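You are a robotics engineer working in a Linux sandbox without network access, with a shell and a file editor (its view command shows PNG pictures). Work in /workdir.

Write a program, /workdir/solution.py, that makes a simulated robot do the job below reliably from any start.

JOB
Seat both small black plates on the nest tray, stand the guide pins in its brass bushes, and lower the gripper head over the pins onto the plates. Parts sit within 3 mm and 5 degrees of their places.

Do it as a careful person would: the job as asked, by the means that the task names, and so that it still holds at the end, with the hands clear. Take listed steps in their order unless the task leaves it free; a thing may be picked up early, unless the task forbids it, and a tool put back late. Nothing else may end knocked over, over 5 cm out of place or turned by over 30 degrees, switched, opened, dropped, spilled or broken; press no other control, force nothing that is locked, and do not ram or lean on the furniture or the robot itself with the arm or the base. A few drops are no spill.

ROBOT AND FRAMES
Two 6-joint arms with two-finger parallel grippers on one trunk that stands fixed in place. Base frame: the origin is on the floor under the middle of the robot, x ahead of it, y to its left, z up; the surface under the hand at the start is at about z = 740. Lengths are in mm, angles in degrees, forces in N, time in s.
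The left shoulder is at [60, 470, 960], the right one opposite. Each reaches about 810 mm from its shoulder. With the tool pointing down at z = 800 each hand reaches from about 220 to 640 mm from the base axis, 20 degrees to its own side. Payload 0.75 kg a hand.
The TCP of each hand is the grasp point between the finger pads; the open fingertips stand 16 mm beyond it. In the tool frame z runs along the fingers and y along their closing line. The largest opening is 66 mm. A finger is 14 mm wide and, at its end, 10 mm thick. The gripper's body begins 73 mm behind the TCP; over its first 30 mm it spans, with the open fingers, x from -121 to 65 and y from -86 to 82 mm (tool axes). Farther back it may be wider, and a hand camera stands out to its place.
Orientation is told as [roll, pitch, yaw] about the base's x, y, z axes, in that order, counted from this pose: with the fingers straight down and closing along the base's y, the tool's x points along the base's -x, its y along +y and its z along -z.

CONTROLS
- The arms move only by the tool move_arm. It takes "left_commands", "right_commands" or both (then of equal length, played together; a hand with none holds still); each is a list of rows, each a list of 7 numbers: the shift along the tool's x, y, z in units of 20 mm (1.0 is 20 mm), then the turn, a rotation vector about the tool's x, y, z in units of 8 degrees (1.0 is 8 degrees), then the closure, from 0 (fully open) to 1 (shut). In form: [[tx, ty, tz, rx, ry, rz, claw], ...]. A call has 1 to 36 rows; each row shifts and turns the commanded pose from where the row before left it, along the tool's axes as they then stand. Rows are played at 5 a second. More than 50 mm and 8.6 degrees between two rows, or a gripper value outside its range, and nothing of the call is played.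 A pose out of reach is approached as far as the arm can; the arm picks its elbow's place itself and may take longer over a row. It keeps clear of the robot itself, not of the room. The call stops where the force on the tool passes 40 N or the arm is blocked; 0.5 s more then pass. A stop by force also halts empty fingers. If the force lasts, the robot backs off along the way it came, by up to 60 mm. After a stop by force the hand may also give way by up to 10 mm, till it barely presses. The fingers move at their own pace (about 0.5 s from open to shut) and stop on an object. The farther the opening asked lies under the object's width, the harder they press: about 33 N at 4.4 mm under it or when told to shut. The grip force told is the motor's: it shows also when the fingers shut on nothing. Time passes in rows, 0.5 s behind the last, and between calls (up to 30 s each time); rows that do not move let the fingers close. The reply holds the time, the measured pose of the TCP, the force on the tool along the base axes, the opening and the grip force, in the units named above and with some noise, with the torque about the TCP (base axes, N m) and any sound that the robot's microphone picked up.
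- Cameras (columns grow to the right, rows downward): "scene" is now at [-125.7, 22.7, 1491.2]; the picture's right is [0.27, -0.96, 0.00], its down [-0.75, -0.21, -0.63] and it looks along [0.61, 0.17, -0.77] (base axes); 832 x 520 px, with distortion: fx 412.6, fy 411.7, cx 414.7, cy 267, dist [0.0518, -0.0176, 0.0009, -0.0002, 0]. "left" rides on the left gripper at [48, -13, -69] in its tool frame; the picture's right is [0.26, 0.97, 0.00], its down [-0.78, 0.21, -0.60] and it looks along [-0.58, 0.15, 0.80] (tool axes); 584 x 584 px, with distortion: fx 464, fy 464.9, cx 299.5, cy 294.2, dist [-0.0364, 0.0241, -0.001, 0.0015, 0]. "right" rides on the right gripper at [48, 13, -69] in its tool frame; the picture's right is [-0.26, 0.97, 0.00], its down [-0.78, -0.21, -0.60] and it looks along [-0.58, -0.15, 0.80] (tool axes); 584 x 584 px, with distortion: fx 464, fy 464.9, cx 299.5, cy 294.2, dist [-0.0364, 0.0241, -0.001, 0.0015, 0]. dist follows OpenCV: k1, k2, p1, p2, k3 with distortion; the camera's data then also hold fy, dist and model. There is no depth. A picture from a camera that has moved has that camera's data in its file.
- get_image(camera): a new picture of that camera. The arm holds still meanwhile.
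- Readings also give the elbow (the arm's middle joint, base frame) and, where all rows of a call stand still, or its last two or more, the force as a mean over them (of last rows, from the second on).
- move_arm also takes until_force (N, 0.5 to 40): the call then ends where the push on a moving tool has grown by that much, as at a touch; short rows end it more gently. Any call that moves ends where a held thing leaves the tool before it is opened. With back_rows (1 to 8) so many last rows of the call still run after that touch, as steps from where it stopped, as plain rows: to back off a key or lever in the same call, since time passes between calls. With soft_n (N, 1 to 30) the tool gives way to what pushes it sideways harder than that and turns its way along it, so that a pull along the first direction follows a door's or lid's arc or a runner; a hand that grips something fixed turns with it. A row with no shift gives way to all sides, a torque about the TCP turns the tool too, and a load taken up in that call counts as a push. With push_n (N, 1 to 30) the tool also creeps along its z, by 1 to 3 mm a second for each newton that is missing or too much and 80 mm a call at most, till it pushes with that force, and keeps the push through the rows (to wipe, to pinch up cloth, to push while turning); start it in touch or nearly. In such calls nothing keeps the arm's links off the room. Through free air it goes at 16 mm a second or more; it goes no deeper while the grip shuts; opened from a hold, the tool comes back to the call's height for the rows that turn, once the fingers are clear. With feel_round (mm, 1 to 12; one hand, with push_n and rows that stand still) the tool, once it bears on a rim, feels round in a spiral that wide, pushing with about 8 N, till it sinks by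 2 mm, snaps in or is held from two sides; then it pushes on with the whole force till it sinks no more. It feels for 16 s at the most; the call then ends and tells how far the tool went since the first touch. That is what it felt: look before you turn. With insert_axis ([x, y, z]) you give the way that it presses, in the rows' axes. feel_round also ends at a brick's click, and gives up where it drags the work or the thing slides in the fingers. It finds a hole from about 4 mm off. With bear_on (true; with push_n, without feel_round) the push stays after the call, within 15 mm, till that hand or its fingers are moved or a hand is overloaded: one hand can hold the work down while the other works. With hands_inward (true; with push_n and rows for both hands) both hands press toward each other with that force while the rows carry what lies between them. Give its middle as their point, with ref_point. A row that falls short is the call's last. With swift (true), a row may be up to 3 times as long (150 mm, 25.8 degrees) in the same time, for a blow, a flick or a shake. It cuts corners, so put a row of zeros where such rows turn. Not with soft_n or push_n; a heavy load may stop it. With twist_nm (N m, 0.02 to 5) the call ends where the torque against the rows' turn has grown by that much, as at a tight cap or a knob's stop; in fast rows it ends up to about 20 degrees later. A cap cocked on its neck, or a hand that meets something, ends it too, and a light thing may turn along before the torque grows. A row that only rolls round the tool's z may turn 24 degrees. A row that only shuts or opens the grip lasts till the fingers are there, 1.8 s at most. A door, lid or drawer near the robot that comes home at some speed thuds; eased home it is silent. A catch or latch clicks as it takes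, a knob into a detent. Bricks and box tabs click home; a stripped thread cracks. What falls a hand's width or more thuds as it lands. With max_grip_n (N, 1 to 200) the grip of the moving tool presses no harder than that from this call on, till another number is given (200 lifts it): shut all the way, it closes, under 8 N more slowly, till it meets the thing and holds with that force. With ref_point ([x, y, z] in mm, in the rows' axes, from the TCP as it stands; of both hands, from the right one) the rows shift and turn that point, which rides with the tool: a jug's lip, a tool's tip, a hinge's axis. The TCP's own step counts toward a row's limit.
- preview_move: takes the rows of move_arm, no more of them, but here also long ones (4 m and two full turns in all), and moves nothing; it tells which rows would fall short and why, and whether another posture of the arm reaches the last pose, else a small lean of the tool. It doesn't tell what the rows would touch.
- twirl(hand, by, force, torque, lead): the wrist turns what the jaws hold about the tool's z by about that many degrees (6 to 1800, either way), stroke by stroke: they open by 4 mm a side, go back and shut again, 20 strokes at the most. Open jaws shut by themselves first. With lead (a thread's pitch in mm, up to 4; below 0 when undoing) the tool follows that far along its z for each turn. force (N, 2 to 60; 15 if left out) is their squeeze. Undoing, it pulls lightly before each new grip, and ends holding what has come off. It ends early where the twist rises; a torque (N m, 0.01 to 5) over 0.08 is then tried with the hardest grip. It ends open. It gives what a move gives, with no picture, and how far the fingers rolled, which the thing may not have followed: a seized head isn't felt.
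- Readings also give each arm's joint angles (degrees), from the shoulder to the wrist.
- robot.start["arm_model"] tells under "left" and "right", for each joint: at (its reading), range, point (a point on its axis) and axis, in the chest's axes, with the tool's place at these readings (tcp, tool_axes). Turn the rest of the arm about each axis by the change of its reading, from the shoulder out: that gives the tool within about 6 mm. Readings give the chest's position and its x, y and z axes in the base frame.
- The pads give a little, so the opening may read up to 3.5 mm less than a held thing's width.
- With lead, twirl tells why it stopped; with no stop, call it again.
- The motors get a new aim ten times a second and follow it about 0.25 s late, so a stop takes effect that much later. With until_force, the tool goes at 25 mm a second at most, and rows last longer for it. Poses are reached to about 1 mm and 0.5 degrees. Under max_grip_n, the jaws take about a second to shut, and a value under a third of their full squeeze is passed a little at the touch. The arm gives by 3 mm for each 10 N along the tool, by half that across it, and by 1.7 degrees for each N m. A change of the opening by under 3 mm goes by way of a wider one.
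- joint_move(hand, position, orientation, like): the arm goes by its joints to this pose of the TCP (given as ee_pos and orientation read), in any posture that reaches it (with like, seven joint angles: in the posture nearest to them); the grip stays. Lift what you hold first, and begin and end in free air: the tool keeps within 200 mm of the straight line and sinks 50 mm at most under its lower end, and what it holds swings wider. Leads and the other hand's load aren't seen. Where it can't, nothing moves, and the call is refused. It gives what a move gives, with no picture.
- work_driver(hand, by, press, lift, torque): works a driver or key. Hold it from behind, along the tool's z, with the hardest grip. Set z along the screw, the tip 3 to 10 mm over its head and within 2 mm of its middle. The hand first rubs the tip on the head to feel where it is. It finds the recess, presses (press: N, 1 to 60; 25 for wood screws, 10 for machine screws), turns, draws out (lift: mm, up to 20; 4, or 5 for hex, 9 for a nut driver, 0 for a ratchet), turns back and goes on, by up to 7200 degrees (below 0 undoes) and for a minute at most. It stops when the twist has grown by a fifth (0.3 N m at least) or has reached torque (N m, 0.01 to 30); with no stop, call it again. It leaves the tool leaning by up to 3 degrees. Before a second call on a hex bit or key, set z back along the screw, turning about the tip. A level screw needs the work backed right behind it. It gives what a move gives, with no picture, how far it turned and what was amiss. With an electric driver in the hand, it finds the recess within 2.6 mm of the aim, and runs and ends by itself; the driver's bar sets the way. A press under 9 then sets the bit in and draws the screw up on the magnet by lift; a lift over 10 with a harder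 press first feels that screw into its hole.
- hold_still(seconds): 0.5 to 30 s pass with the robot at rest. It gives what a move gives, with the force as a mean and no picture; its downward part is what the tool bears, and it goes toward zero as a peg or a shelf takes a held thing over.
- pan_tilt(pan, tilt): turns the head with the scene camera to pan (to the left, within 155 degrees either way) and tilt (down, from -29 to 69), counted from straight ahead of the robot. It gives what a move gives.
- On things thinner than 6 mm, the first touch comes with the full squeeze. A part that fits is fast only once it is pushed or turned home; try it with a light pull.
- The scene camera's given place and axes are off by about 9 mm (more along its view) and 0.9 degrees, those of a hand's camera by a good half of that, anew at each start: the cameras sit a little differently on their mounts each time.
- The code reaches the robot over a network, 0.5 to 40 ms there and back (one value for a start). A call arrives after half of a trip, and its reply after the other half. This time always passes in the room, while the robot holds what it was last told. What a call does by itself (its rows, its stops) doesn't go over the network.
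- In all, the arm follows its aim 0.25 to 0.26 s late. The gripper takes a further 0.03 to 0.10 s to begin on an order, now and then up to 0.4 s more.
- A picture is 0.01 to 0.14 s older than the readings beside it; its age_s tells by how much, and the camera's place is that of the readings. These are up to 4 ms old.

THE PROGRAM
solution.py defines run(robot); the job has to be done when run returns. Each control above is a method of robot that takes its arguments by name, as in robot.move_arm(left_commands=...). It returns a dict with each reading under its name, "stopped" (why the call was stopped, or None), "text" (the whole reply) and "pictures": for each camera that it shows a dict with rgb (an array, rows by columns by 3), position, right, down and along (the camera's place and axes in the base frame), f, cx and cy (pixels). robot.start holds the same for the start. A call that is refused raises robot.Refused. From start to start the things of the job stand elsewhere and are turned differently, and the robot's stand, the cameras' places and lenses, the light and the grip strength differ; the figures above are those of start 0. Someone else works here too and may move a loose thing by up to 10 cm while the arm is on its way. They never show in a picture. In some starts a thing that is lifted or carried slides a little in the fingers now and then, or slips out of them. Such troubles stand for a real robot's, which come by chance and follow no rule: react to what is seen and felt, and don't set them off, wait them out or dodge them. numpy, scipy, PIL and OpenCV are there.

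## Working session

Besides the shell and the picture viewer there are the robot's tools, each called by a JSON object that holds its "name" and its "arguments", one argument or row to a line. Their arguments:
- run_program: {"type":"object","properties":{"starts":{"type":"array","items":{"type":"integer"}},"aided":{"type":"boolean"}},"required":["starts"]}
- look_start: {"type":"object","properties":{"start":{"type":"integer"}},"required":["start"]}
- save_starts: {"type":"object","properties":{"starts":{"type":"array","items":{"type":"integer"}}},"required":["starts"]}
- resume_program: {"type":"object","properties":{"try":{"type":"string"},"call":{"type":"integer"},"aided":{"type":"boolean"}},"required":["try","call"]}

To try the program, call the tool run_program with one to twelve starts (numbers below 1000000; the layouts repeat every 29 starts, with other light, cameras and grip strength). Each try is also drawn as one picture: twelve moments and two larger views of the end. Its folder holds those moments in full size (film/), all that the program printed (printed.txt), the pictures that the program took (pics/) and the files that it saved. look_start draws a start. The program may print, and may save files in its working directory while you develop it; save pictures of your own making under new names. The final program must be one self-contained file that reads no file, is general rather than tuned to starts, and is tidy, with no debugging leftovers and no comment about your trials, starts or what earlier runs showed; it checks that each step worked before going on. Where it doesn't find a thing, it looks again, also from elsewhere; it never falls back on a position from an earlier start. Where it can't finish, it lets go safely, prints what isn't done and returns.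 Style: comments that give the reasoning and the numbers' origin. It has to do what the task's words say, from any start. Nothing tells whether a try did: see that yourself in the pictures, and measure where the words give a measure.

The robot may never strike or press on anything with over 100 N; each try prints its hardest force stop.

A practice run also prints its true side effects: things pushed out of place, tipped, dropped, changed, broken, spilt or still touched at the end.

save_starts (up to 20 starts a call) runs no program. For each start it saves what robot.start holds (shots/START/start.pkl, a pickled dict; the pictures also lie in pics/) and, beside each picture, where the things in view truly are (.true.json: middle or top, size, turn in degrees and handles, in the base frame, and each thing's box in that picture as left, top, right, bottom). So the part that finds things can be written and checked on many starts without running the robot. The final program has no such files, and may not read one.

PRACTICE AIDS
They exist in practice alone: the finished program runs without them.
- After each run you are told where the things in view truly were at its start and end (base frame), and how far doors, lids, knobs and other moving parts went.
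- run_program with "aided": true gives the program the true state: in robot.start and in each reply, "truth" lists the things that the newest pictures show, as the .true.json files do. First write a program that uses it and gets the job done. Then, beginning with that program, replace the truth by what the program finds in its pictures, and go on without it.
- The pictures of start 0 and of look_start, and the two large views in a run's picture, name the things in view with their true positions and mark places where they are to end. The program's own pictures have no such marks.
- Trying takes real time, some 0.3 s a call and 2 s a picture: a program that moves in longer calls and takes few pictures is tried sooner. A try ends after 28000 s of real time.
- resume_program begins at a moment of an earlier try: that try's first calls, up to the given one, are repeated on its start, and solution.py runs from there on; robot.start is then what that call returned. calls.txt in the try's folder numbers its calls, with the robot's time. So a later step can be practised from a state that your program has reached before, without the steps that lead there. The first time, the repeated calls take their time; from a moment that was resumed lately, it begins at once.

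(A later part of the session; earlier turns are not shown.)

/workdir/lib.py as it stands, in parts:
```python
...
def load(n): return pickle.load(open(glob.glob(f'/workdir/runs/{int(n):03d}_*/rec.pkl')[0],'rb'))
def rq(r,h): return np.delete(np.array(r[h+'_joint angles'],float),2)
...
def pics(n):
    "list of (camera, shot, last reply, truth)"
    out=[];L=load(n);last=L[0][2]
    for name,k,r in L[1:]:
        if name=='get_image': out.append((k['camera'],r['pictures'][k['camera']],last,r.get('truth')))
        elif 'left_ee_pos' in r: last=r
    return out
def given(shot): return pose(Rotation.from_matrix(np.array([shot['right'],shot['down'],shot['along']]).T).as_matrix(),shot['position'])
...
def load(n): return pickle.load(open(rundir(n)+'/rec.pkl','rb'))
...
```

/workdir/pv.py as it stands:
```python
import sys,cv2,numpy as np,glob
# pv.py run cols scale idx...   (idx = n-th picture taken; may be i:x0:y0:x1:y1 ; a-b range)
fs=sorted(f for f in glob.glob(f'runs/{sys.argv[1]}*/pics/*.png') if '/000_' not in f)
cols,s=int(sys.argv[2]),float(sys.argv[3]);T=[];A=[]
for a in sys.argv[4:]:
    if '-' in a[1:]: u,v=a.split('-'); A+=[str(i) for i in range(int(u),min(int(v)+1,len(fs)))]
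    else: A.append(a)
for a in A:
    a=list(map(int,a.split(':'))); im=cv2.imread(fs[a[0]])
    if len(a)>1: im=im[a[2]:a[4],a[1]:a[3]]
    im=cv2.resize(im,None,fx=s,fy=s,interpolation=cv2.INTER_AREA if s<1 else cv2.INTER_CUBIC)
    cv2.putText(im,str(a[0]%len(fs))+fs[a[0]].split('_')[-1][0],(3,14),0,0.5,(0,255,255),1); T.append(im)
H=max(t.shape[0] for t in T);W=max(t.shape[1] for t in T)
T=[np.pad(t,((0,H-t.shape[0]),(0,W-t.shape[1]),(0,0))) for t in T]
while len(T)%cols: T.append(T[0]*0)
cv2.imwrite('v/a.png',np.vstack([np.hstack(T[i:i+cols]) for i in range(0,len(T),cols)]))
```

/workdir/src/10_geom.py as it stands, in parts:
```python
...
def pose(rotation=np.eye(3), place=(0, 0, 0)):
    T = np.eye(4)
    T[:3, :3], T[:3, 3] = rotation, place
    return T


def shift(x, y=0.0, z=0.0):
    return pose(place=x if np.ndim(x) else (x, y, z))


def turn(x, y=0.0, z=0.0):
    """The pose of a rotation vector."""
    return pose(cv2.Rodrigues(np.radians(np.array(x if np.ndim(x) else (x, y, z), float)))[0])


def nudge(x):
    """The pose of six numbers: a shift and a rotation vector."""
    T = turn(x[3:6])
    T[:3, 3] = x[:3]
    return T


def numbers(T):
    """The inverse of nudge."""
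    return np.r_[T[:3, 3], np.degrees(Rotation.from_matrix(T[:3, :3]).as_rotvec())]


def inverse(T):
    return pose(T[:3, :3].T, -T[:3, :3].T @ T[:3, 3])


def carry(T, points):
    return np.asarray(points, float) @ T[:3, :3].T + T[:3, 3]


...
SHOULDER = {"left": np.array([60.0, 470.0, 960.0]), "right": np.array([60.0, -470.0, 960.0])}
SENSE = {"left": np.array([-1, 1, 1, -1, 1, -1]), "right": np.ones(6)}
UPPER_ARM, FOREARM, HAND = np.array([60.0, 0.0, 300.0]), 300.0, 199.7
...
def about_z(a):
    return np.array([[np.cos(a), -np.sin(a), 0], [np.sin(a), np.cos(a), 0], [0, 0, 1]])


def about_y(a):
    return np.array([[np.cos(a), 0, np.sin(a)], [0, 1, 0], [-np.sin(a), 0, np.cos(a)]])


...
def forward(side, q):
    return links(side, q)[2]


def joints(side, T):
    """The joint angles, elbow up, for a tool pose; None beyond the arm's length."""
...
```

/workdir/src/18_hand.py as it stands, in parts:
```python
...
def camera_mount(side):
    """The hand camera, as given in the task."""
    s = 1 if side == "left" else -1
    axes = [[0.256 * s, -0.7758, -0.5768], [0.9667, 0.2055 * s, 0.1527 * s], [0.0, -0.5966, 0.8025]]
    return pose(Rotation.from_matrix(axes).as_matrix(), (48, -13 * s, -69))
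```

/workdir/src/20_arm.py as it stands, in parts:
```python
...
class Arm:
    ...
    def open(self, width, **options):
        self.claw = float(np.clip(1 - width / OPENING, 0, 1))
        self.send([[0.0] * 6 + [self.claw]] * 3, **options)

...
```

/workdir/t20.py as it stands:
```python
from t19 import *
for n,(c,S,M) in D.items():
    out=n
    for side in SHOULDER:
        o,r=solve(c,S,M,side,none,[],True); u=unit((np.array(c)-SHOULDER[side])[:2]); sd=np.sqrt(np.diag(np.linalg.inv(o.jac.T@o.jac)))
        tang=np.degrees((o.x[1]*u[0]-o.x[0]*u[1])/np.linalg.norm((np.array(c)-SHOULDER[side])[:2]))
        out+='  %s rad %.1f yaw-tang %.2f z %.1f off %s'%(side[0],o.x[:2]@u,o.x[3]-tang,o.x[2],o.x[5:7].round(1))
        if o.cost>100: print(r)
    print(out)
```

View /workdir/v/a.png

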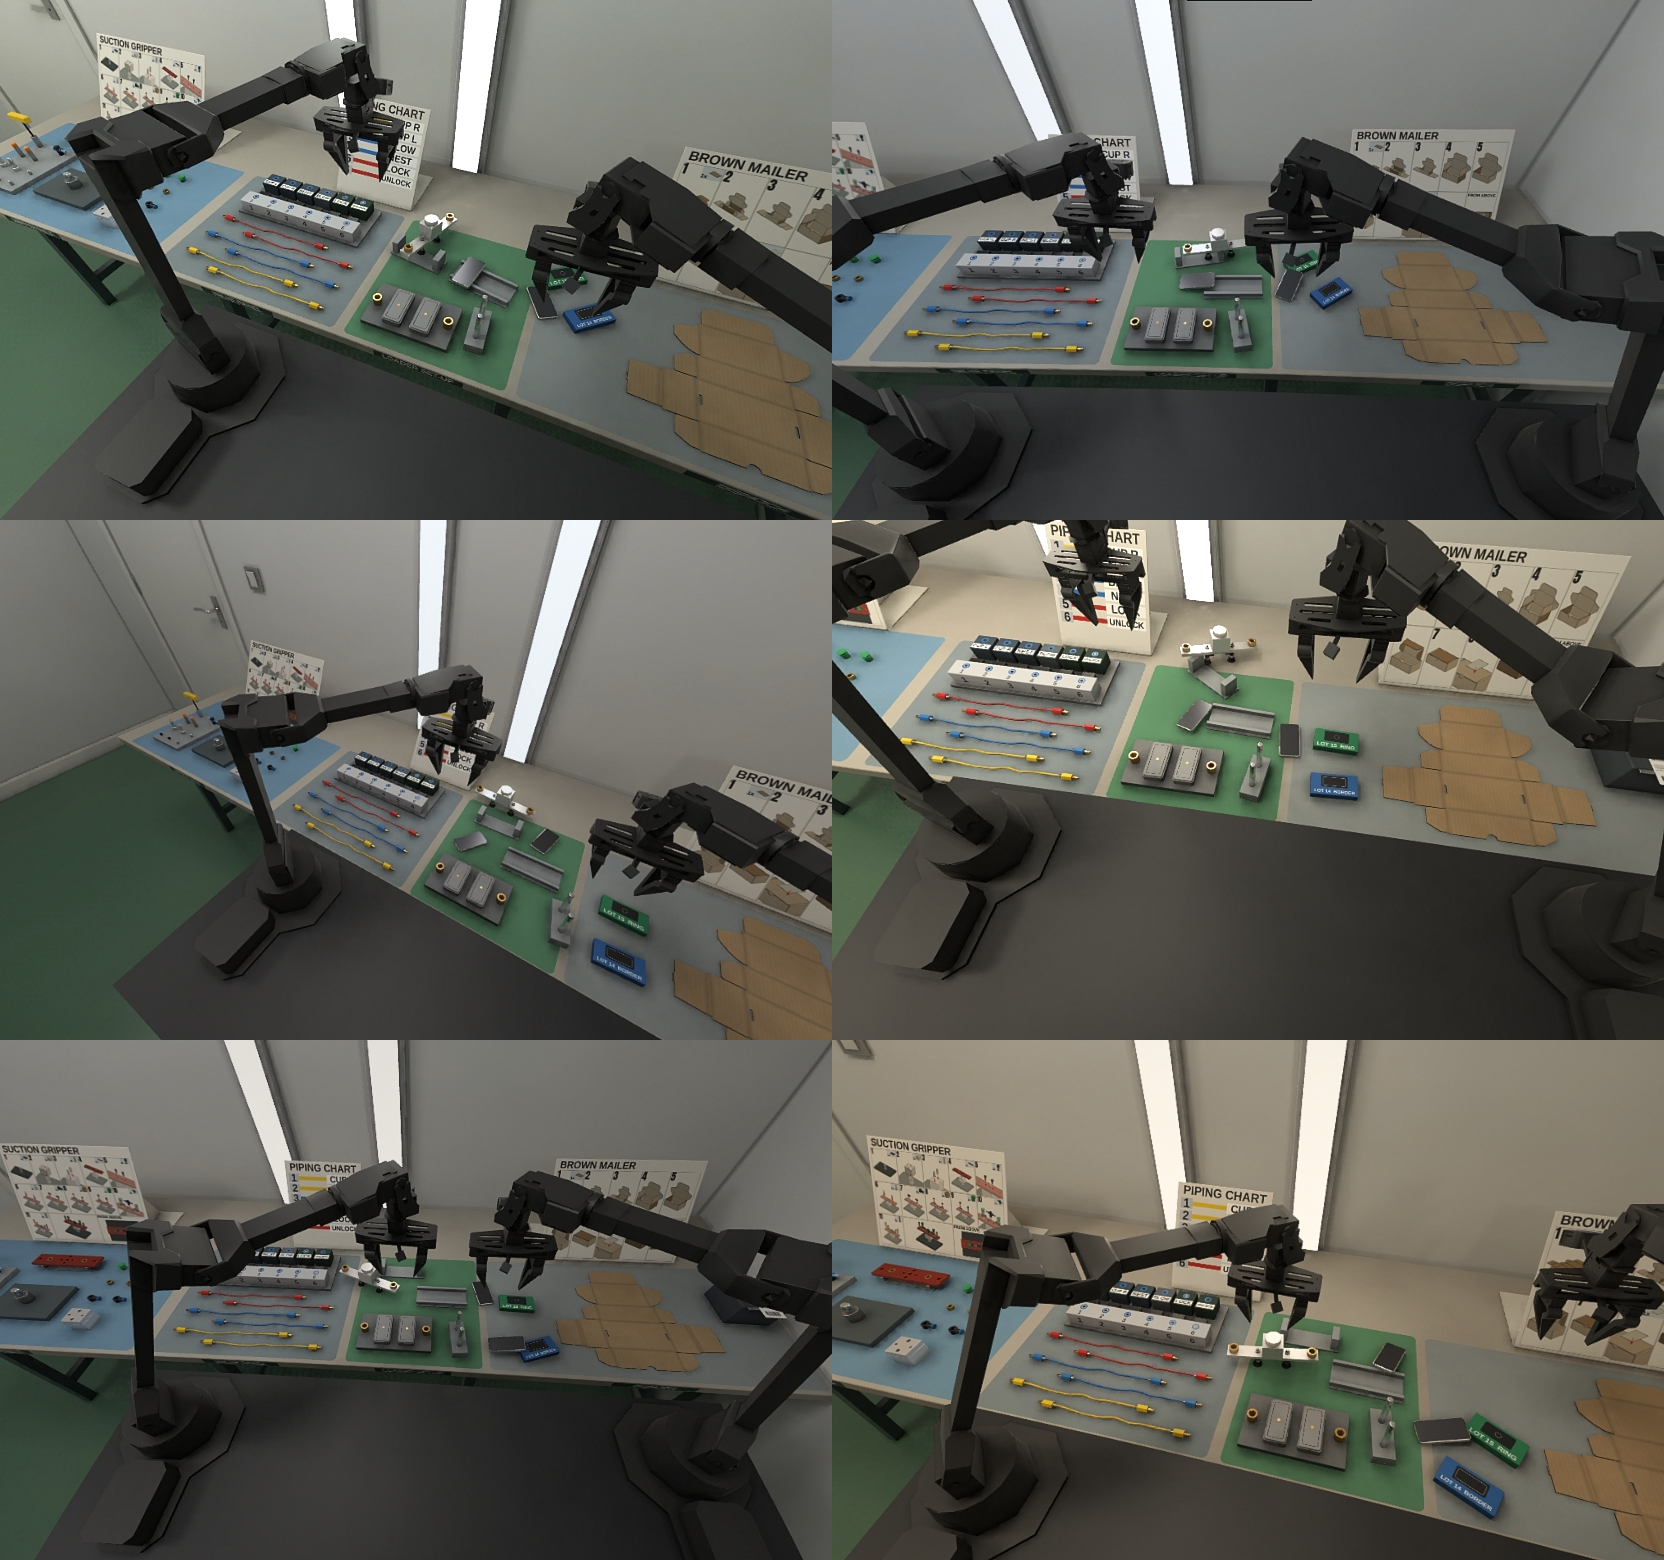

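```bash
cd /workdir && python t20.py; cat t14.py | head -60
```

```text
12.0  l rad 2.8 yaw-tang 0.42 z 0.5 off [-0.  -0.5]  r rad 3.7 yaw-tang 0.46 z -0.5 off [-0.3 -0. ]
13.1  l rad 0.9 yaw-tang 0.61 z -0.0 off [-0.4  0.2]  r rad 0.0 yaw-tang 0.28 z -0.4 off [0.1 0.3]
13.9  l rad -4.4 yaw-tang 0.63 z -0.4 off [0.2 0.1]  r rad -0.3 yaw-tang -0.49 z -0.1 off [-0.4  0.4]
13.10  l rad 3.5 yaw-tang -0.33 z -0.0 off [ 0.4 -0.7]  r rad 3.2 yaw-tang 0.51 z -0.1 off [-0.  -0.1]
13.12  l rad 2.5 yaw-tang -0.49 z -0.1 off [0.1 0.1]  r rad -2.1 yaw-tang -0.96 z -0.1 off [-0.4  0.1]
13.13  l rad -2.9 yaw-tang 0.51 z 0.1 off [ 0.3 -0.2]  r rad -1.7 yaw-tang -1.15 z -0.0 off [-0.4 -0.1]
13.20  l rad -6.4 yaw-tang 1.38 z 0.1 off [ 0.4 -0.2]  r rad 3.7 yaw-tang 0.67 z -0.2 off [-0.1  0.3]
[[  2.61  -0.94  -1.9    0.04  -0.42   0.21]
 [ -1.36   2.62   0.75  -0.31   0.15   0.13]
 [ -2.34   1.17  -0.2   -0.48   0.04   0.22]
 [ -0.44 -10.22   5.93   1.01   0.45   1.31]
 [  1.08  -2.17  -1.67  -0.54  -0.36  -0.29]
 [ -0.2   -2.8   -0.58  -0.67  -0.18  -0.39]
 [ -1.93  -1.21   0.23  -0.47   0.59   0.06]]
13.23  l rad -5.7 yaw-tang 0.09 z -0.5 off [0.  0.4]  r rad -1.1 yaw-tang 1.53 z 0.9 off [-0.4  1.7]
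13.24  l rad -2.6 yaw-tang -0.75 z 0.7 off [ 0.3 -0.2]  r rad -3.5 yaw-tang -0.81 z -0.1 off [-0.8  0.9]
13.26  l rad 1.7 yaw-tang 0.22 z 0.1 off [0. 0.]  r rad -4.5 yaw-tang -0.80 z -0.3 off [0.1 0.1]
from t13 import *
V,t,A,P=run_cal(8,False)
def bp(v,uv,y):
    r=np.r_[(np.array(uv)-v.centre)/v.focal,1]@v.mount[:3,:3].T; o=v.mount[:3,3]; return o+r*(y-o[1])/r[1]
print(bp(V[1],(122,158),-33),bp(V[1],(121,210),-33),bp(V[1],(0,432),-33))
print(bp(V[1],(465,241),33),bp(V[1],(444,281),33),bp(V[1],(509,583),33))
print(bp(V[17],(165,245),-33),bp(V[17],(184,280),-33),bp(V[17],(127,583),-33))
print(bp(V[17],(450,174),33),bp(V[17],(451,214),33),bp(V[17],(583,448),33))
def seg(a,b,n): a,b=np.array(a,float),np.array(b,float); return a+(b-a)*np.linspace(0,1,n+2)[1:-1,None],np.tile(unit(b-a),(n,1))
def model(p,w):
    a1,a2,zt,y0,sx,t0,ox,oy,sy=p; Ls=[]
    for s in(1,-1):
        y=w/2+y0; m=np.array([1,s,1])
        Ls+=[seg(m*[a1,y,zt],m*[-a2,y,zt],10),seg(m*[-a2,y,zt],m*[-a2-sx*30,y+sy*30,zt-30],25),seg(m*[a1,y+t0,zt],m*[a1+ox*20,y+t0+oy*20,zt-20],20)]
    return np.vstack([l[0] for l in Ls]),np.vstack([l[1] for l in Ls])
idx=(1,2,3,17,18,19)
def obs(x,reach):
    O=[]
    for i in idx:
        v=V[i]; Pn,D=model(x[:9],v.width); T=inverse(v.mount@nudge(x[9:15] if i<10 else x[15:21])); uv=v.project(Pn,T); n=unit(v.project(Pn+.1*D,T)-uv)[:,::-1]*(1,-1)
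        off=v.seek(uv,n,np.zeros(len(uv),bool),reach); ok=np.isfinite(off)&(uv>6).all(1)&(uv<578).all(1); O.append((uv+n*np.nan_to_num(off)[:,None],n,ok))
    return O
x0=np.r_[6,6,15,0,.2,1,.2,.45,0,np.zeros(12)]; sp=np.r_[5,5,5,2,1,2,1,1,.2,np.tile([.7,.7,.8,.15,.25,.3],2)]; x=x0.copy()
def res(x,O,pri=True):
    R=[]
    for i,o in zip(idx,O):
        v=V[i]; T=inverse(v.mount@nudge(x[9:15] if i<10 else x[15:21])); R.append(((v.project(model(x[:9],v.width)[0],T)-o[0])*o[1]).sum(1)[o[2]])
    return np.concatenate(R+[(x-x0)/sp]*pri)
for reach in(25,15,8,4,2):
    O=obs(x,reach); x=least_squares(res,x,args=(O,),loss='soft_l1',f_scale=1).x; print(reach,x,np.median(np.abs(res(x,O,False))))
T=[]
for i in idx:
    v=V[i]; im=(255*(v.rgb[...,::-1]/255.)**0.55).astype('u1')
    for p in v.project(model(x[:9],v.width)[0],inverse(v.mount@nudge(x[9:15] if i<10 else x[15:21]))): cv2.circle(im,tuple(p.round().astype(int)),1,(0,0,255),-1)
    T.append(im[130:])
grid(T,3)
```

```bash
cd /workdir && cat > t21.py <<'E'
from lib import *
D=pickle.load(open('sight.pkl','rb'))
noise=np.diag([.4,.4,.4,.08,.08,.08])**2
def fk(side,q,g):
    a=np.radians(q)*SENSE[side]
    R=turn(g.get('bt',np.zeros(2))[0],g.get('bt',np.zeros(2))[1],0)[:3,:3]@about_z(a[0])@about_y(a[1]); L=g.get('len',np.zeros(3))
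    e=SHOULDER[side]+g.get('base',0)+R@(UPPER_ARM+[0,0,L[0]]); R=R@about_y(a[2]); w=e+(FOREARM+L[1])*R[:,2]
    R=R@about_z(a[3])@about_y(a[4])@about_z(a[5]); return pose(R,w+(HAND+L[2])*R[:,2])
def solve(c,S,M,side,ex,free=False,fing=True):
    S=[s for s in S if s[0]==side]; W=[np.linalg.inv(np.linalg.cholesky(s[3]+noise)) for s in S]
    sp=np.r_[[20,20,.7,1] if free else [.3,.3,.4,.05],2,2,2,2,2,2,3,3,7,.4,.4,.4,np.concatenate([[]]+list(ex.values()))]
    def raw(x):
        g={};i=16
        for k,v in ex.items(): g[k]=x[i:i+len(v)]; i+=len(v)
        t=shift(c[0]+x[0],c[1]+x[1],740+x[2])@turn(0,0,x[3]); m=camera_mount(side)@nudge(x[10:16]); out=[]
        for s in S:
            cam=s[2]
            if 'f' in g: cam=cam@shift(0,0,-g['f'][0]*.01*carry(inverse(cam),[0,0,30])[2])
            out.append(numbers(inverse(t@cam)@fk(side,s[1]+x[4:10],g)@m))
        return out
    def res(x):
        r=[w@e for w,e in zip(W,raw(x))]+[x/sp]
        if fing: r.append(np.linalg.solve(np.linalg.cholesky(M[side][1]+noise),numbers(inverse(M[side][0]@nudge([.15,.42,0,.31,0,0]))@camera_mount(side)@nudge(x[10:16]))))
        return np.concatenate(r)
    o=least_squares(res,0*sp,x_scale=sp,method='lm'); return o,np.array(raw(o.x))
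for ex,free in(({},True),({},False),({'f':[1]},False),({'f':[1]},True),({'len':[3,3,1]},False),({'base':[4,4,4]},False),({'bt':[.7,.7]},False),({'base':[4,4,4],'bt':[.7,.7]},False),({'base':[4,4,4],'f':[1]},False),({'base':[4,4,4],'f':[1],'len':[3,3,1],'bt':[.7,.7]},False)):
    C=[];X=[];R=[]
    for n,(c,S,M) in D.items():
        for side in SHOULDER:
            if n=='13.23' and side=='right': continue
            o,r=solve(c,S,M,side,ex,free); C.append(2*o.cost); X.append(o.x); R+=list(r)
    X=np.array(X); print(ex,free,'chi2',int(np.sum(C)),np.round(C).astype(int),'\n rms',np.sqrt(np.mean(np.square(R),0)),' mean',X.mean(0)[16:],' sd',X.std(0)[10:])
E
python t21.py
```

```text
{} True chi2 585 [65 60 29 26 23 19 18 39 29 35 25 39 25 20 26 57 15 23 13] 
 rms [0.75 2.3  1.37 0.38 0.14 0.09]  mean []  sd [2.75 2.77 7.02 0.3  0.32 0.34]
{} False chi2 1305 [ 80  93  47  28  81  27  60  69  50  69  50  70 200  50  93  98  49  34  57] 
 rms [1.39 2.57 1.54 0.42 0.23 0.12]  mean []  sd [2.82 2.64 6.97 0.3  0.31 0.33]
{'f': [1]} False chi2 1244 [ 79  92  47  28  77  27  60  69  47  69  47  70 178  47  78  97  45  34  55] 
 rms [1.45 2.57 1.5  0.42 0.24 0.13]  mean [0.15]  sd [2.83 2.6  7.04 0.3  0.31 0.33 0.31]
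{'f': [1]} True chi2 571 [59 56 29 26 23 19 17 38 29 35 25 38 24 19 25 56 15 23 13] 
 rms [0.76 2.3  1.36 0.38 0.15 0.09]  mean [0.06]  sd [2.75 2.74 7.03 0.31 0.32 0.34 0.19]
{'len': [3, 3, 1]} False chi2 1045 [ 66  70  46  27  67  27  28  56  41  66  38  64 168  34  70  89  31  30  26] 
 rms [1.3  2.47 1.44 0.4  0.22 0.12]  mean [-0.03  0.39 -0.  ]  sd [2.83 2.76 6.97 0.3  0.31 0.33 1.38 1.91 0.97]
{'base': [4, 4, 4]} False chi2 627 [64 59 30 25 24 21 19 41 30 42 26 47 33 23 27 57 19 24 16] 
 rms [0.77 2.28 1.36 0.38 0.15 0.09]  mean [ 1.78 -0.4   0.56]  sd [2.76 2.76 7.02 0.3  0.32 0.34 5.69 2.22 1.3 ]
{'bt': [0.7, 0.7]} False chi2 1044 [ 19  77  32  26  70  17  55  56  49  27  42  21 195  47  93  90  40  33  54] 
 rms [1.07 2.4  1.44 0.39 0.15 0.08]  mean [-0.03  0.24]  sd [2.83 2.64 6.96 0.3  0.31 0.33 0.24 0.42]
{'base': [4, 4, 4], 'bt': [0.7, 0.7]} False chi2 443 [15 44 20 24 16 16 17 29 29 19 18 17 33 23 23 52 14 23 14] 
 rms [0.59 2.09 1.26 0.35 0.11 0.07]  mean [ 0.67 -0.09  0.66 -0.02  0.25]  sd [2.77 2.75 7.   0.3  0.32 0.33 4.97 1.92 1.18 0.18 0.37]
{'base': [4, 4, 4], 'f': [1]} False chi2 613 [60 54 30 25 24 21 18 40 30 42 26 47 32 22 27 57 19 24 16] 
 rms [0.79 2.27 1.35 0.38 0.15 0.09]  mean [ 1.73 -0.38  0.71  0.09]  sd [2.76 2.71 7.03 0.3  0.32 0.33 5.68 2.3  1.31 0.18]
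{'base': [4, 4, 4], 'f': [1], 'len': [3, 3, 1], 'bt': [0.7, 0.7]} False chi2 414 [15 41 18 23 15 15 15 27 27 17 14 15 31 22 22 50 12 22 12] 
 rms [0.59 2.1  1.24 0.35 0.11 0.07]  mean [ 0.44 -0.16  0.84  0.16  0.02  0.52 -0.22 -0.02  0.22]  sd [2.78 2.72 7.02 0.3  0.32 0.33 4.74 1.91 1.11 0.13 0.52 0.83 0.21 0.19 0.38]
```

```bash
cd /workdir && cat > t22.py <<'E'
exec(open('t21.py').read().split('for ex,free')[0])
for n,(c,S,M) in D.items():
    out=n+' '+str(c[:2])
    for side in SHOULDER:
        if n=='13.23' and side=='right': S=[s for i,s in enumerate(S) if not(s[0]=='right' and [t[0] for t in S[:i]].count('right')==3)]
        o,r=solve(c,S,M,side,{'base':[8,8,4],'bt':[1,1]}); sd=np.sqrt(np.diag(np.linalg.inv(o.jac.T@o.jac)))
        out+='  %s %s chi %d'%(side[0],o.x[16:],2*o.cost)
    print(out, sd[16:])
    L=load(n); print('   chest',np.mean([l[2]['chest position'] for l in L if 'chest position' in l[2]],0),np.mean([l[2]['chest axes'] for l in L if 'chest axes' in l[2]],0).ravel().round(3), L[0][2]['arm_model']['left'].keys() if n=='12.0' else '')
E
python t22.py
```

```text
12.0 [315.0, 190.0]  l [-0.48  1.63 -1.19 -0.21  0.92] chi 13  r [-9.75 -0.88  4.28 -0.13  0.72] chi 39 [1.97 1.24 2.4  0.46 0.24]
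   chest [  0.7   0.3 959.9] [1. 0. 0. 0. 1. 0. 0. 0. 1.] dict_keys(['at', 'range', 'point', 'axis', 'slides', 'tcp', 'tool_axes'])
13.1 [315.0, 140.0]  l [ 2.37  3.06  0.07 -0.41  0.1 ] chi 18  r [-1.87 -0.39  2.44  0.15 -0.25] chi 23 [2.78 1.51 1.71 0.36 0.24]
   chest [  0.5  -0.1 959.5] [1. 0. 0. 0. 1. 0. 0. 0. 1.] 
13.9 [365.0, 190.0]  l [ 6.45  1.04  0.71 -0.14 -0.47] chi 13  r [ 2.02 -1.49  1.48  0.15  0.32] chi 15 [2.63 1.27 1.86 0.38 0.21]
   chest [  0.3   0.2 960.7] [1. 0. 0. 0. 1. 0. 0. 0. 1.] 
13.10 [365.0, 90.0]  l [-4.36  0.79  0.01 -0.15  0.09] chi 15  r [-6.89  0.4   0.7   0.05  0.45] chi 27 [1.42 1.01 1.44 0.32 0.2 ]
   chest [  0.   -0.4 960.4] [1. 0. 0. 0. 1. 0. 0. 0. 1.] 
13.12 [365.0, 190.0]  l [-4.34 -1.12  0.4  -0.12  0.05] chi 27  r [3.71 0.59 0.24 0.09 0.83] chi 17 [2.63 1.53 1.84 0.38 0.25]
   chest [ -1.2   0.5 960.5] [1. 0. 0. 0. 1. 0. 0. 0. 1.] 
13.13 [315.0, 140.0]  l [ 4.01 -1.05  0.11  0.17  0.46] chi 16  r [ 3.11 -0.28  1.46 -0.05  0.92] chi 15 [2.83 1.18 1.49 0.38 0.21]
   chest [  0.    0.4 959.5] [1. 0. 0. 0. 1. 0. 0. 0. 1.] 
13.20 [315.0, 140.0]  l [11.75  1.17 -0.2  -0.05 -0.12] chi 26  r [-8.74 -0.52  1.01 -0.11  0.11] chi 19 [2.74 1.25 1.55 0.39 0.21]
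   chest [  0.1  -0.1 959.1] [1. 0. 0. 0. 1. 0. 0. 0. 1.] 
13.23 [315.0, 240.0]  l [ 4.76 -3.89  1.28  0.28  0.3 ] chi 21  r [-16.09   3.66   0.28  -0.38  -0.2 ] chi 31 [1.86 1.01 1.96 0.4  0.2 ]
   chest [ -0.2   0.8 959.2] [ 1.  0.  0. -0.  1.  0.  0.  0.  1.] 
13.24 [315.0, 140.0]  l [-2.69 -5.21 -1.56  0.24 -0.07] chi 50  r [6.59 0.82 0.77 0.25 0.28] chi 12 [2.73 1.23 1.55 0.38 0.21]
   chest [  0.9   0.2 960. ] [1. 0. 0. 0. 1. 0. 0. 0. 1.] 
13.26 [315.0, 40.0]  l [ 0.68  2.43 -0.3  -0.2  -0.11] chi 22  r [ 7.5   1.14  1.41 -0.34  0.25] chi 11 [2.64 1.33 1.29 0.34 0.21]
   chest [  0.2  -0.7 959. ] [ 1.  0.  0. -0.  1.  0.  0.  0.  1.] 
```

```bash
cd /workdir && cat > t22.py <<'E'
exec(open('t21.py').read().split('for ex,free')[0])
for n,(c,S,M) in D.items():
    for side in SHOULDER:
        if n=='13.23' and side=='right': S=[s for i,s in enumerate(S) if not(s[0]=='right' and [t[0] for t in S[:i]].count('right')==3)]
        o,r=solve(c,S,M,side,{},True); Q=np.array([s[1] for s in S if s[0]==side]); q=Q[1]
        print(n,side[0],o.x[:4],o.x[4:10],'d',numbers(inverse(forward(side,q))@forward(side,q+o.x[4:10])),'q1 range',np.ptp(Q,axis=0).round(0))
print(load('12.0')[0][2]['arm_model']['left'])
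E
python t22.py
```

```text
12.0 l [-0.71 -4.48  0.47 -0.12] [-0.7  -0.05 -0.46  3.62  0.26  3.71] d [ 6.88 -5.34 -4.33  2.14  3.07 -4.14] q1 range [ 46.  34.  47.  35.  47. 125.]
12.0 r [ 4.56  2.18 -0.46  0.18] [-0.3  -0.29 -0.02  1.77 -2.01  0.32] d [ 7.83 -3.55 -3.    1.97  1.94  1.14] q1 range [ 22.  18.  54.  15.  56. 204.]
13.1 l [-3.66 -3.98 -0.02 -0.12] [-0.88 -0.36  0.23  3.42  0.61 -2.31] d [-0.12 -6.26 -1.14  2.95 -1.47  0.3 ] q1 range [ 54.  34.  53.  62.  46. 257.]
13.1 r [ 2.46 -1.03 -0.37  0.05] [ 0.1   0.05  0.25 -0.49 -0.91  5.19] d [-1.75 -0.75  1.8   0.47 -0.59  4.96] q1 range [ 22.  26.  32.  50.  22. 268.]
13.9 l [-6.41 -0.45 -0.44 -0.02] [-0.42  0.17  0.14  0.78  1.78  0.23] d [ 5.82 -4.02  1.8   1.84  1.29 -0.89] q1 range [ 57.  34.  54.  68.  48. 251.]
13.9 r [-4.26  1.69 -0.1  -0.13] [-0.05 -0.45  0.35  1.14  0.14  0.59] d [ 2.35  1.39 -2.69 -0.7   0.88  0.78] q1 range [ 25.  19.  33.  40.  29. 291.]
13.10 l [ 3.69 -1.51 -0.02 -0.1 ] [-0.23  0.36 -0.74  0.96 -0.29 -2.8 ] d [-5.04 -1.39 -0.61  0.77 -0.61  1.98] q1 range [ 43.  44.  81.  61.  66. 271.]
13.10 r [ 5.85  0.46 -0.08  0.07] [ 0.26 -0.03 -0.08 -0.26 -1.88  2.02] d [-5.18  4.89 -0.95 -0.81 -1.85  1.77] q1 range [ 28.  31.  34.  52.  21. 267.]
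13.12 l [ 4.1   0.77 -0.15 -0.03] [ 0.12  0.12  0.13 -0.72 -1.36 -3.32] d [-2.64  3.52  1.31 -1.2  -0.53  3.68] q1 range [ 53.  29.  48.  64.  44. 238.]
13.12 r [-8.1   1.43 -0.11 -0.34] [ 0.34 -0.37  0.09  0.51  1.12  2.06] d [ 4.71  3.41 -3.75 -0.22  0.96  1.84] q1 range [ 20.  23.  44.  50.  41. 280.]
13.13 l [-3.58  0.94  0.06  0.2 ] [ 0.65  0.25 -0.24 -1.83  1.28  2.08] d [ 3.51 -0.26  0.24 -0.78  2.03 -0.79] q1 range [ 55.  34.  48.  71.  46. 234.]
13.13 r [-8.46  1.68 -0.04 -0.42] [ 0.7  -0.41 -0.05  0.1   0.73  0.25] d [ 5.9   4.37 -5.42 -0.01  0.28 -0.39] q1 range [ 22.  39.  46.  48.  25. 263.]
13.20 l [-11.45  -0.81   0.06   0.07] [-0.43  0.38 -0.23  0.96  3.71 -2.03] d [ 9.64 -7.1   1.13  3.01  2.61  1.26] q1 range [ 55.  36.  48.  66.  41. 251.]
13.20 r [ 6.67  1.22 -0.18  0.18] [-0.07 -0.14  0.29  0.87 -3.05 -0.32] d [-5.79  8.28 -0.08 -2.56 -1.58 -0.25] q1 range [ 22.  28.  26.  52.  22. 252.]
13.23 l [-3.66  4.46 -0.46  0.23] [ 0.98  0.05  0.38 -4.03  0.89  0.87] d [ 8.44  3.62  1.64 -2.41  3.16  1.77] q1 range [ 69.  31.  35.  73.  34. 200.]
13.23 r [14.34 -2.96 -0.18  0.25] [ 0.91  0.8  -0.07 -2.97 -4.88  1.76] d [-14.14   5.84   6.39   0.91  -4.89   0.12] q1 range [ 29.  27.  30.  42.  49. 290.]
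13.24 l [4.25 6.52 0.65 0.26] [ 1.58  0.33 -0.21 -6.08 -0.55  0.95] d [ 2.31  9.93  0.27 -5.15  2.8   2.75] q1 range [ 52.  33.  44.  73.  40. 261.]
13.24 r [-8.52 -0.28 -0.11 -0.13] [-0.36 -0.77  0.94  1.32  0.93 -2.42] d [ 3.86 -3.09 -2.73 -0.19  1.71 -2.1 ] q1 range [ 22.  35.  35.  49.  21. 263.]
13.26 l [-1.3  -2.77  0.08 -0.07] [-0.51  0.01  0.02  2.12  0.21 -2.56] d [-0.92 -3.04  0.33  1.85 -1.    1.55] q1 range [ 41.  41.  69.  60.  54. 273.]
13.26 r [-7.48 -1.24 -0.33 -0.18] [ 0.12  0.06  0.09 -0.75  2.26  2.77] d [ 5.71 -6.1   0.9   2.08  1.44  2.67] q1 range [ 28.  40.  56.  57.  43. 236.]
{'at': [25.76, 7.58, 0.0, 84.76, -0.06, 88.59, 25.57], 'range': [[-175.0, 175.0], [-104.0, 70.0], [0.0, 0.0], [2.0, 178.0], [-175.0, 175.0], [-105.0, 126.0], [-175.0, 175.0]], 'point': [[60.0, 470.0, -48.0], [60.0, 470.0, 0.0], [60.0, 470.0, 0.0], [148.8, 427.1, 289.5], [328.8, 340.3, 281.3], [418.8, 296.9, 277.2], [417.3, 297.7, 172.5]], 'axis': [[0.0, 0.0, -1.0], [0.4345, 0.9007, 0.0], [0.0, 0.0, 0.0], [0.4345, 0.9007, 0.0], [-0.8999, 0.4342, 0.041], [0.4346, 0.9006, 0.0011], [0.0143, -0.0081, 0.9999]], 'slides': [False, False, False, False, False, False, False], 'tcp': [416.0, 298.5, 77.5], 'tool_axes': [[-0.9999, 0.0025, 0.0135], [0.0026, 1.0, 0.0081], [-0.0135, 0.0081, -0.9999]]}
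```

```bash
cd /workdir && cat > t22.py <<'E'
exec(open('t21.py').read().split('for ex,free')[0])
c,S,M=D['13.23']; S=[s for s in S if s[0]=='right']
o,r=solve(c,S[:3]+S[4:],M,'right',{'base':[8,8,4],'bt':[1,1]}); x=o.x
s=S[3]; t=shift(c[0]+x[0],c[1]+x[1],740+x[2])@turn(0,0,x[3]); m=camera_mount('right')@nudge(x[10:16]); g={'base':x[16:19],'bt':x[19:]}
print(numbers(inverse(t@s[2])@fk('right',s[1]+x[4:10],g)@m),np.sqrt(np.diag(s[3])))
o2=least_squares(lambda d:np.linalg.solve(np.linalg.cholesky(s[3]+noise),numbers(inverse(t@s[2])@fk('right',s[1]+x[4:10]+d,g)@m)),np.zeros(6)); print('dq',o2.x, s[1])
L=load('13.23')
for i,(n,k,r) in enumerate(L):
    if n=='move_arm' and 'right_commands' in k: print(i,len(k['right_commands']),r['time_s'],rq(r,'right'),r['stopped'],[a for a in r if a not in L[1][2]])
    if n=='get_image': print(i,k,r['pictures'][k['camera']].get('age_s'))
E
python t22.py | tail -45 | cut -c1-150; python t22.py | head -2
```

```text
[  1.98 -11.85   5.51   1.82   0.36   1.13] [1.31 1.2  0.46 0.16 0.15 0.17]
dq [ 0.05  0.11 -2.56 -0.17 -0.08 -0.3 ] [ 55.9  52.9  13.9  12.4 106.7 -41.1]
2 17 6.6 [-10.7 -15.7 114.6   0.2  81.   -0.7] None ["right joints allow a turn about the tool's z of"]
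4 {'camera': 'scene'} 0.022
6 {'camera': 'left'} 0.048
8 {'camera': 'left'} 0.023
10 {'camera': 'left'} 0.023
12 {'camera': 'left'} 0.027
14 {'camera': 'left'} 0.042
16 {'camera': 'left'} 0.046
18 {'camera': 'left'} 0.038
20 {'camera': 'left'} 0.016
23 {'camera': 'left'} 0.031
25 {'camera': 'left'} 0.045
27 {'camera': 'left'} 0.017
29 24 91.5 [ 62.1  57.6  26.   20.2  62.3 147.3] None ["right joints allow a turn about the tool's z of"]
30 {'camera': 'right'} 0.025
31 25 101.8 [75.4 47.3 37.6 -4.3 78.7 19.9] None ["right joints allow a turn about the tool's z of"]
32 {'camera': 'right'} 0.019
33 6 107.3 [70.1 41.1 54.4  2.2 69.4 -0.8] None ["right joints allow a turn about the tool's z of"]
34 {'camera': 'right'} 0.023
35 9 112.9 [ 55.9  52.9  13.9  12.4 106.7 -41.1] None ['right hand out of reach, approached as far as the arm can', "right joints allow a turn about t
36 {'camera': 'right'} 0.03
37 22 121.8 [  77.4   43.7   40.3  -20.4   66.4 -142.1] None ["right joints allow a turn about the tool's z of"]
38 {'camera': 'right'} 0.037
39 4 128.0 [  76.3   50.2   24.8  -22.    77.4 -143.1] None ["right joints allow a turn about the tool's z of"]
40 {'camera': 'right'} 0.043
41 9 139.7 [  56.1   44.3   38.1  -24.1   71.2 -140.7] None ["right joints allow a turn about the tool's z of"]
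42 {'camera': 'right'} 0.026
43 36 148.0 [34.5 41.  41.7 12.8 75.9 73.4] None ["right joints allow a turn about the tool's z of"]
44 13 151.2 [ 28.1  40.2  42.2  23.8  76.9 136.9] None ["right joints allow a turn about the tool's z of"]
45 {'camera': 'right'} 0.045
46 30 158.2 [ 48.7  30.6  49.6  -1.6 111.1 -27.2] None ["right joints allow a turn about the tool's z of"]
47 {'camera': 'right'} 0.041
48 9 161.0 [ 60.8  37.5  38.4  11.6 120.7  30.1] None ["right joints allow a turn about the tool's z of"]
49 {'camera': 'right'} 0.021
[  1.98 -11.85   5.51   1.82   0.36   1.13] [1.31 1.2  0.46 0.16 0.15 0.17]
dq [ 0.05  0.11 -2.56 -0.17 -0.08 -0.3 ] [ 55.9  52.9  13.9  12.4 106.7 -41.1]
```

```bash
cd /workdir && cat > t22.py <<'E'
from lib import *
for n in ('13.23','13.24'):
  for cam,shot,r,_ in pics(n):
    if cam!='scene': print(cam[0],numbers(inverse(forward(cam,rq(r,cam))@camera_mount(cam))@given(shot)), joints(cam,given(shot)@inverse(camera_mount(cam)))-rq(r,cam))
print({k:v for k,v in shot.items() if k!='rgb'})
E
python t22.py
```

```text
l [ 0.91  0.53 -1.16 -0.03  0.08 -0.02] [ 0.12 -0.01 -0.28  0.13  0.25 -0.03]
l [-0.69  1.77 -0.97  0.01  0.03 -0.04] [ 0.16 -0.04 -0.34  0.01  0.39  0.2 ]
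l [ 0.06  0.66  0.29  0.02  0.03 -0.14] [-0.13  0.09 -0.13  0.09  0.05 -0.05]
l [ 0.53  0.45 -0.17 -0.   -0.01 -0.06] [-0.05 -0.14  0.04  0.01  0.04 -0.02]
l [-0.03  0.47 -2.05 -0.03 -0.06 -0.07] [ 0.01 -0.11 -0.29 -0.01  0.27  0.18]
l [ 0.72  0.12  0.07 -0.05 -0.14  0.1 ] [ 0.07 -0.13  0.08 -0.09 -0.04 -0.04]
l [-0.04  0.61 -1.01  0.03 -0.02 -0.12] [-0.04  0.01 -0.22  0.09  0.18  0.1 ]
l [ 0.03  0.33  1.01 -0.1  -0.07 -0.04] [ 0.06  0.05  0.07 -0.    0.03  0.08]
l [ 1.43  1.53 -0.78 -0.07 -0.08 -0.08] [ 0.06 -0.46  0.51 -0.15 -0.09  0.12]Traceback (most recent call last):
  File "/workdir/t22.py", line 4, in <module>
    if cam!='scene': print(cam[0],numbers(inverse(forward(cam,rq(r,cam))@camera_mount(cam))@given(shot)), joints(cam,given(shot)@inverse(camera_mount(cam)))-rq(r,cam))
                                                                                                          ~~~~~~~~~~~~~~~~~~~~~~~~~~~~~~~~~~~~~~~~~~~~~~~~~~^~~~~~~~~~
TypeError: unsupported operand type(s) for -: 'NoneType' and 'float'
```

```bash
cd /workdir && python - <<'E'
from lib import *
for p in ((8.6,32.85,15.85),(-1.2,32.85,15.85),(-11.7,35.85,-14.15),(8.6,34.75,15.85),(12.6,43.75,-4.15)):
    print(p,np.mean([carry(camera_mount(s)@nudge([.15,.42,0,.31,0,0])@inverse(camera_mount(s)),np.array(p)*(1,k,1))*(1,k,1) for s in SHOULDER for k in(1,-1)],0))
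E
python pv.py 008 2 1.0 15-16
```

```text
(8.6, 32.85, 15.85) [ 8.72 32.85 15.82]
(-1.2, 32.85, 15.85) [-1.08 32.85 15.87]
(-11.7, 35.85, -14.15) [-11.74  35.85 -14.07]
(8.6, 34.75, 15.85) [ 8.72 34.75 15.82]
(12.6, 43.75, -4.15) [12.61 43.75 -4.2 ]
```

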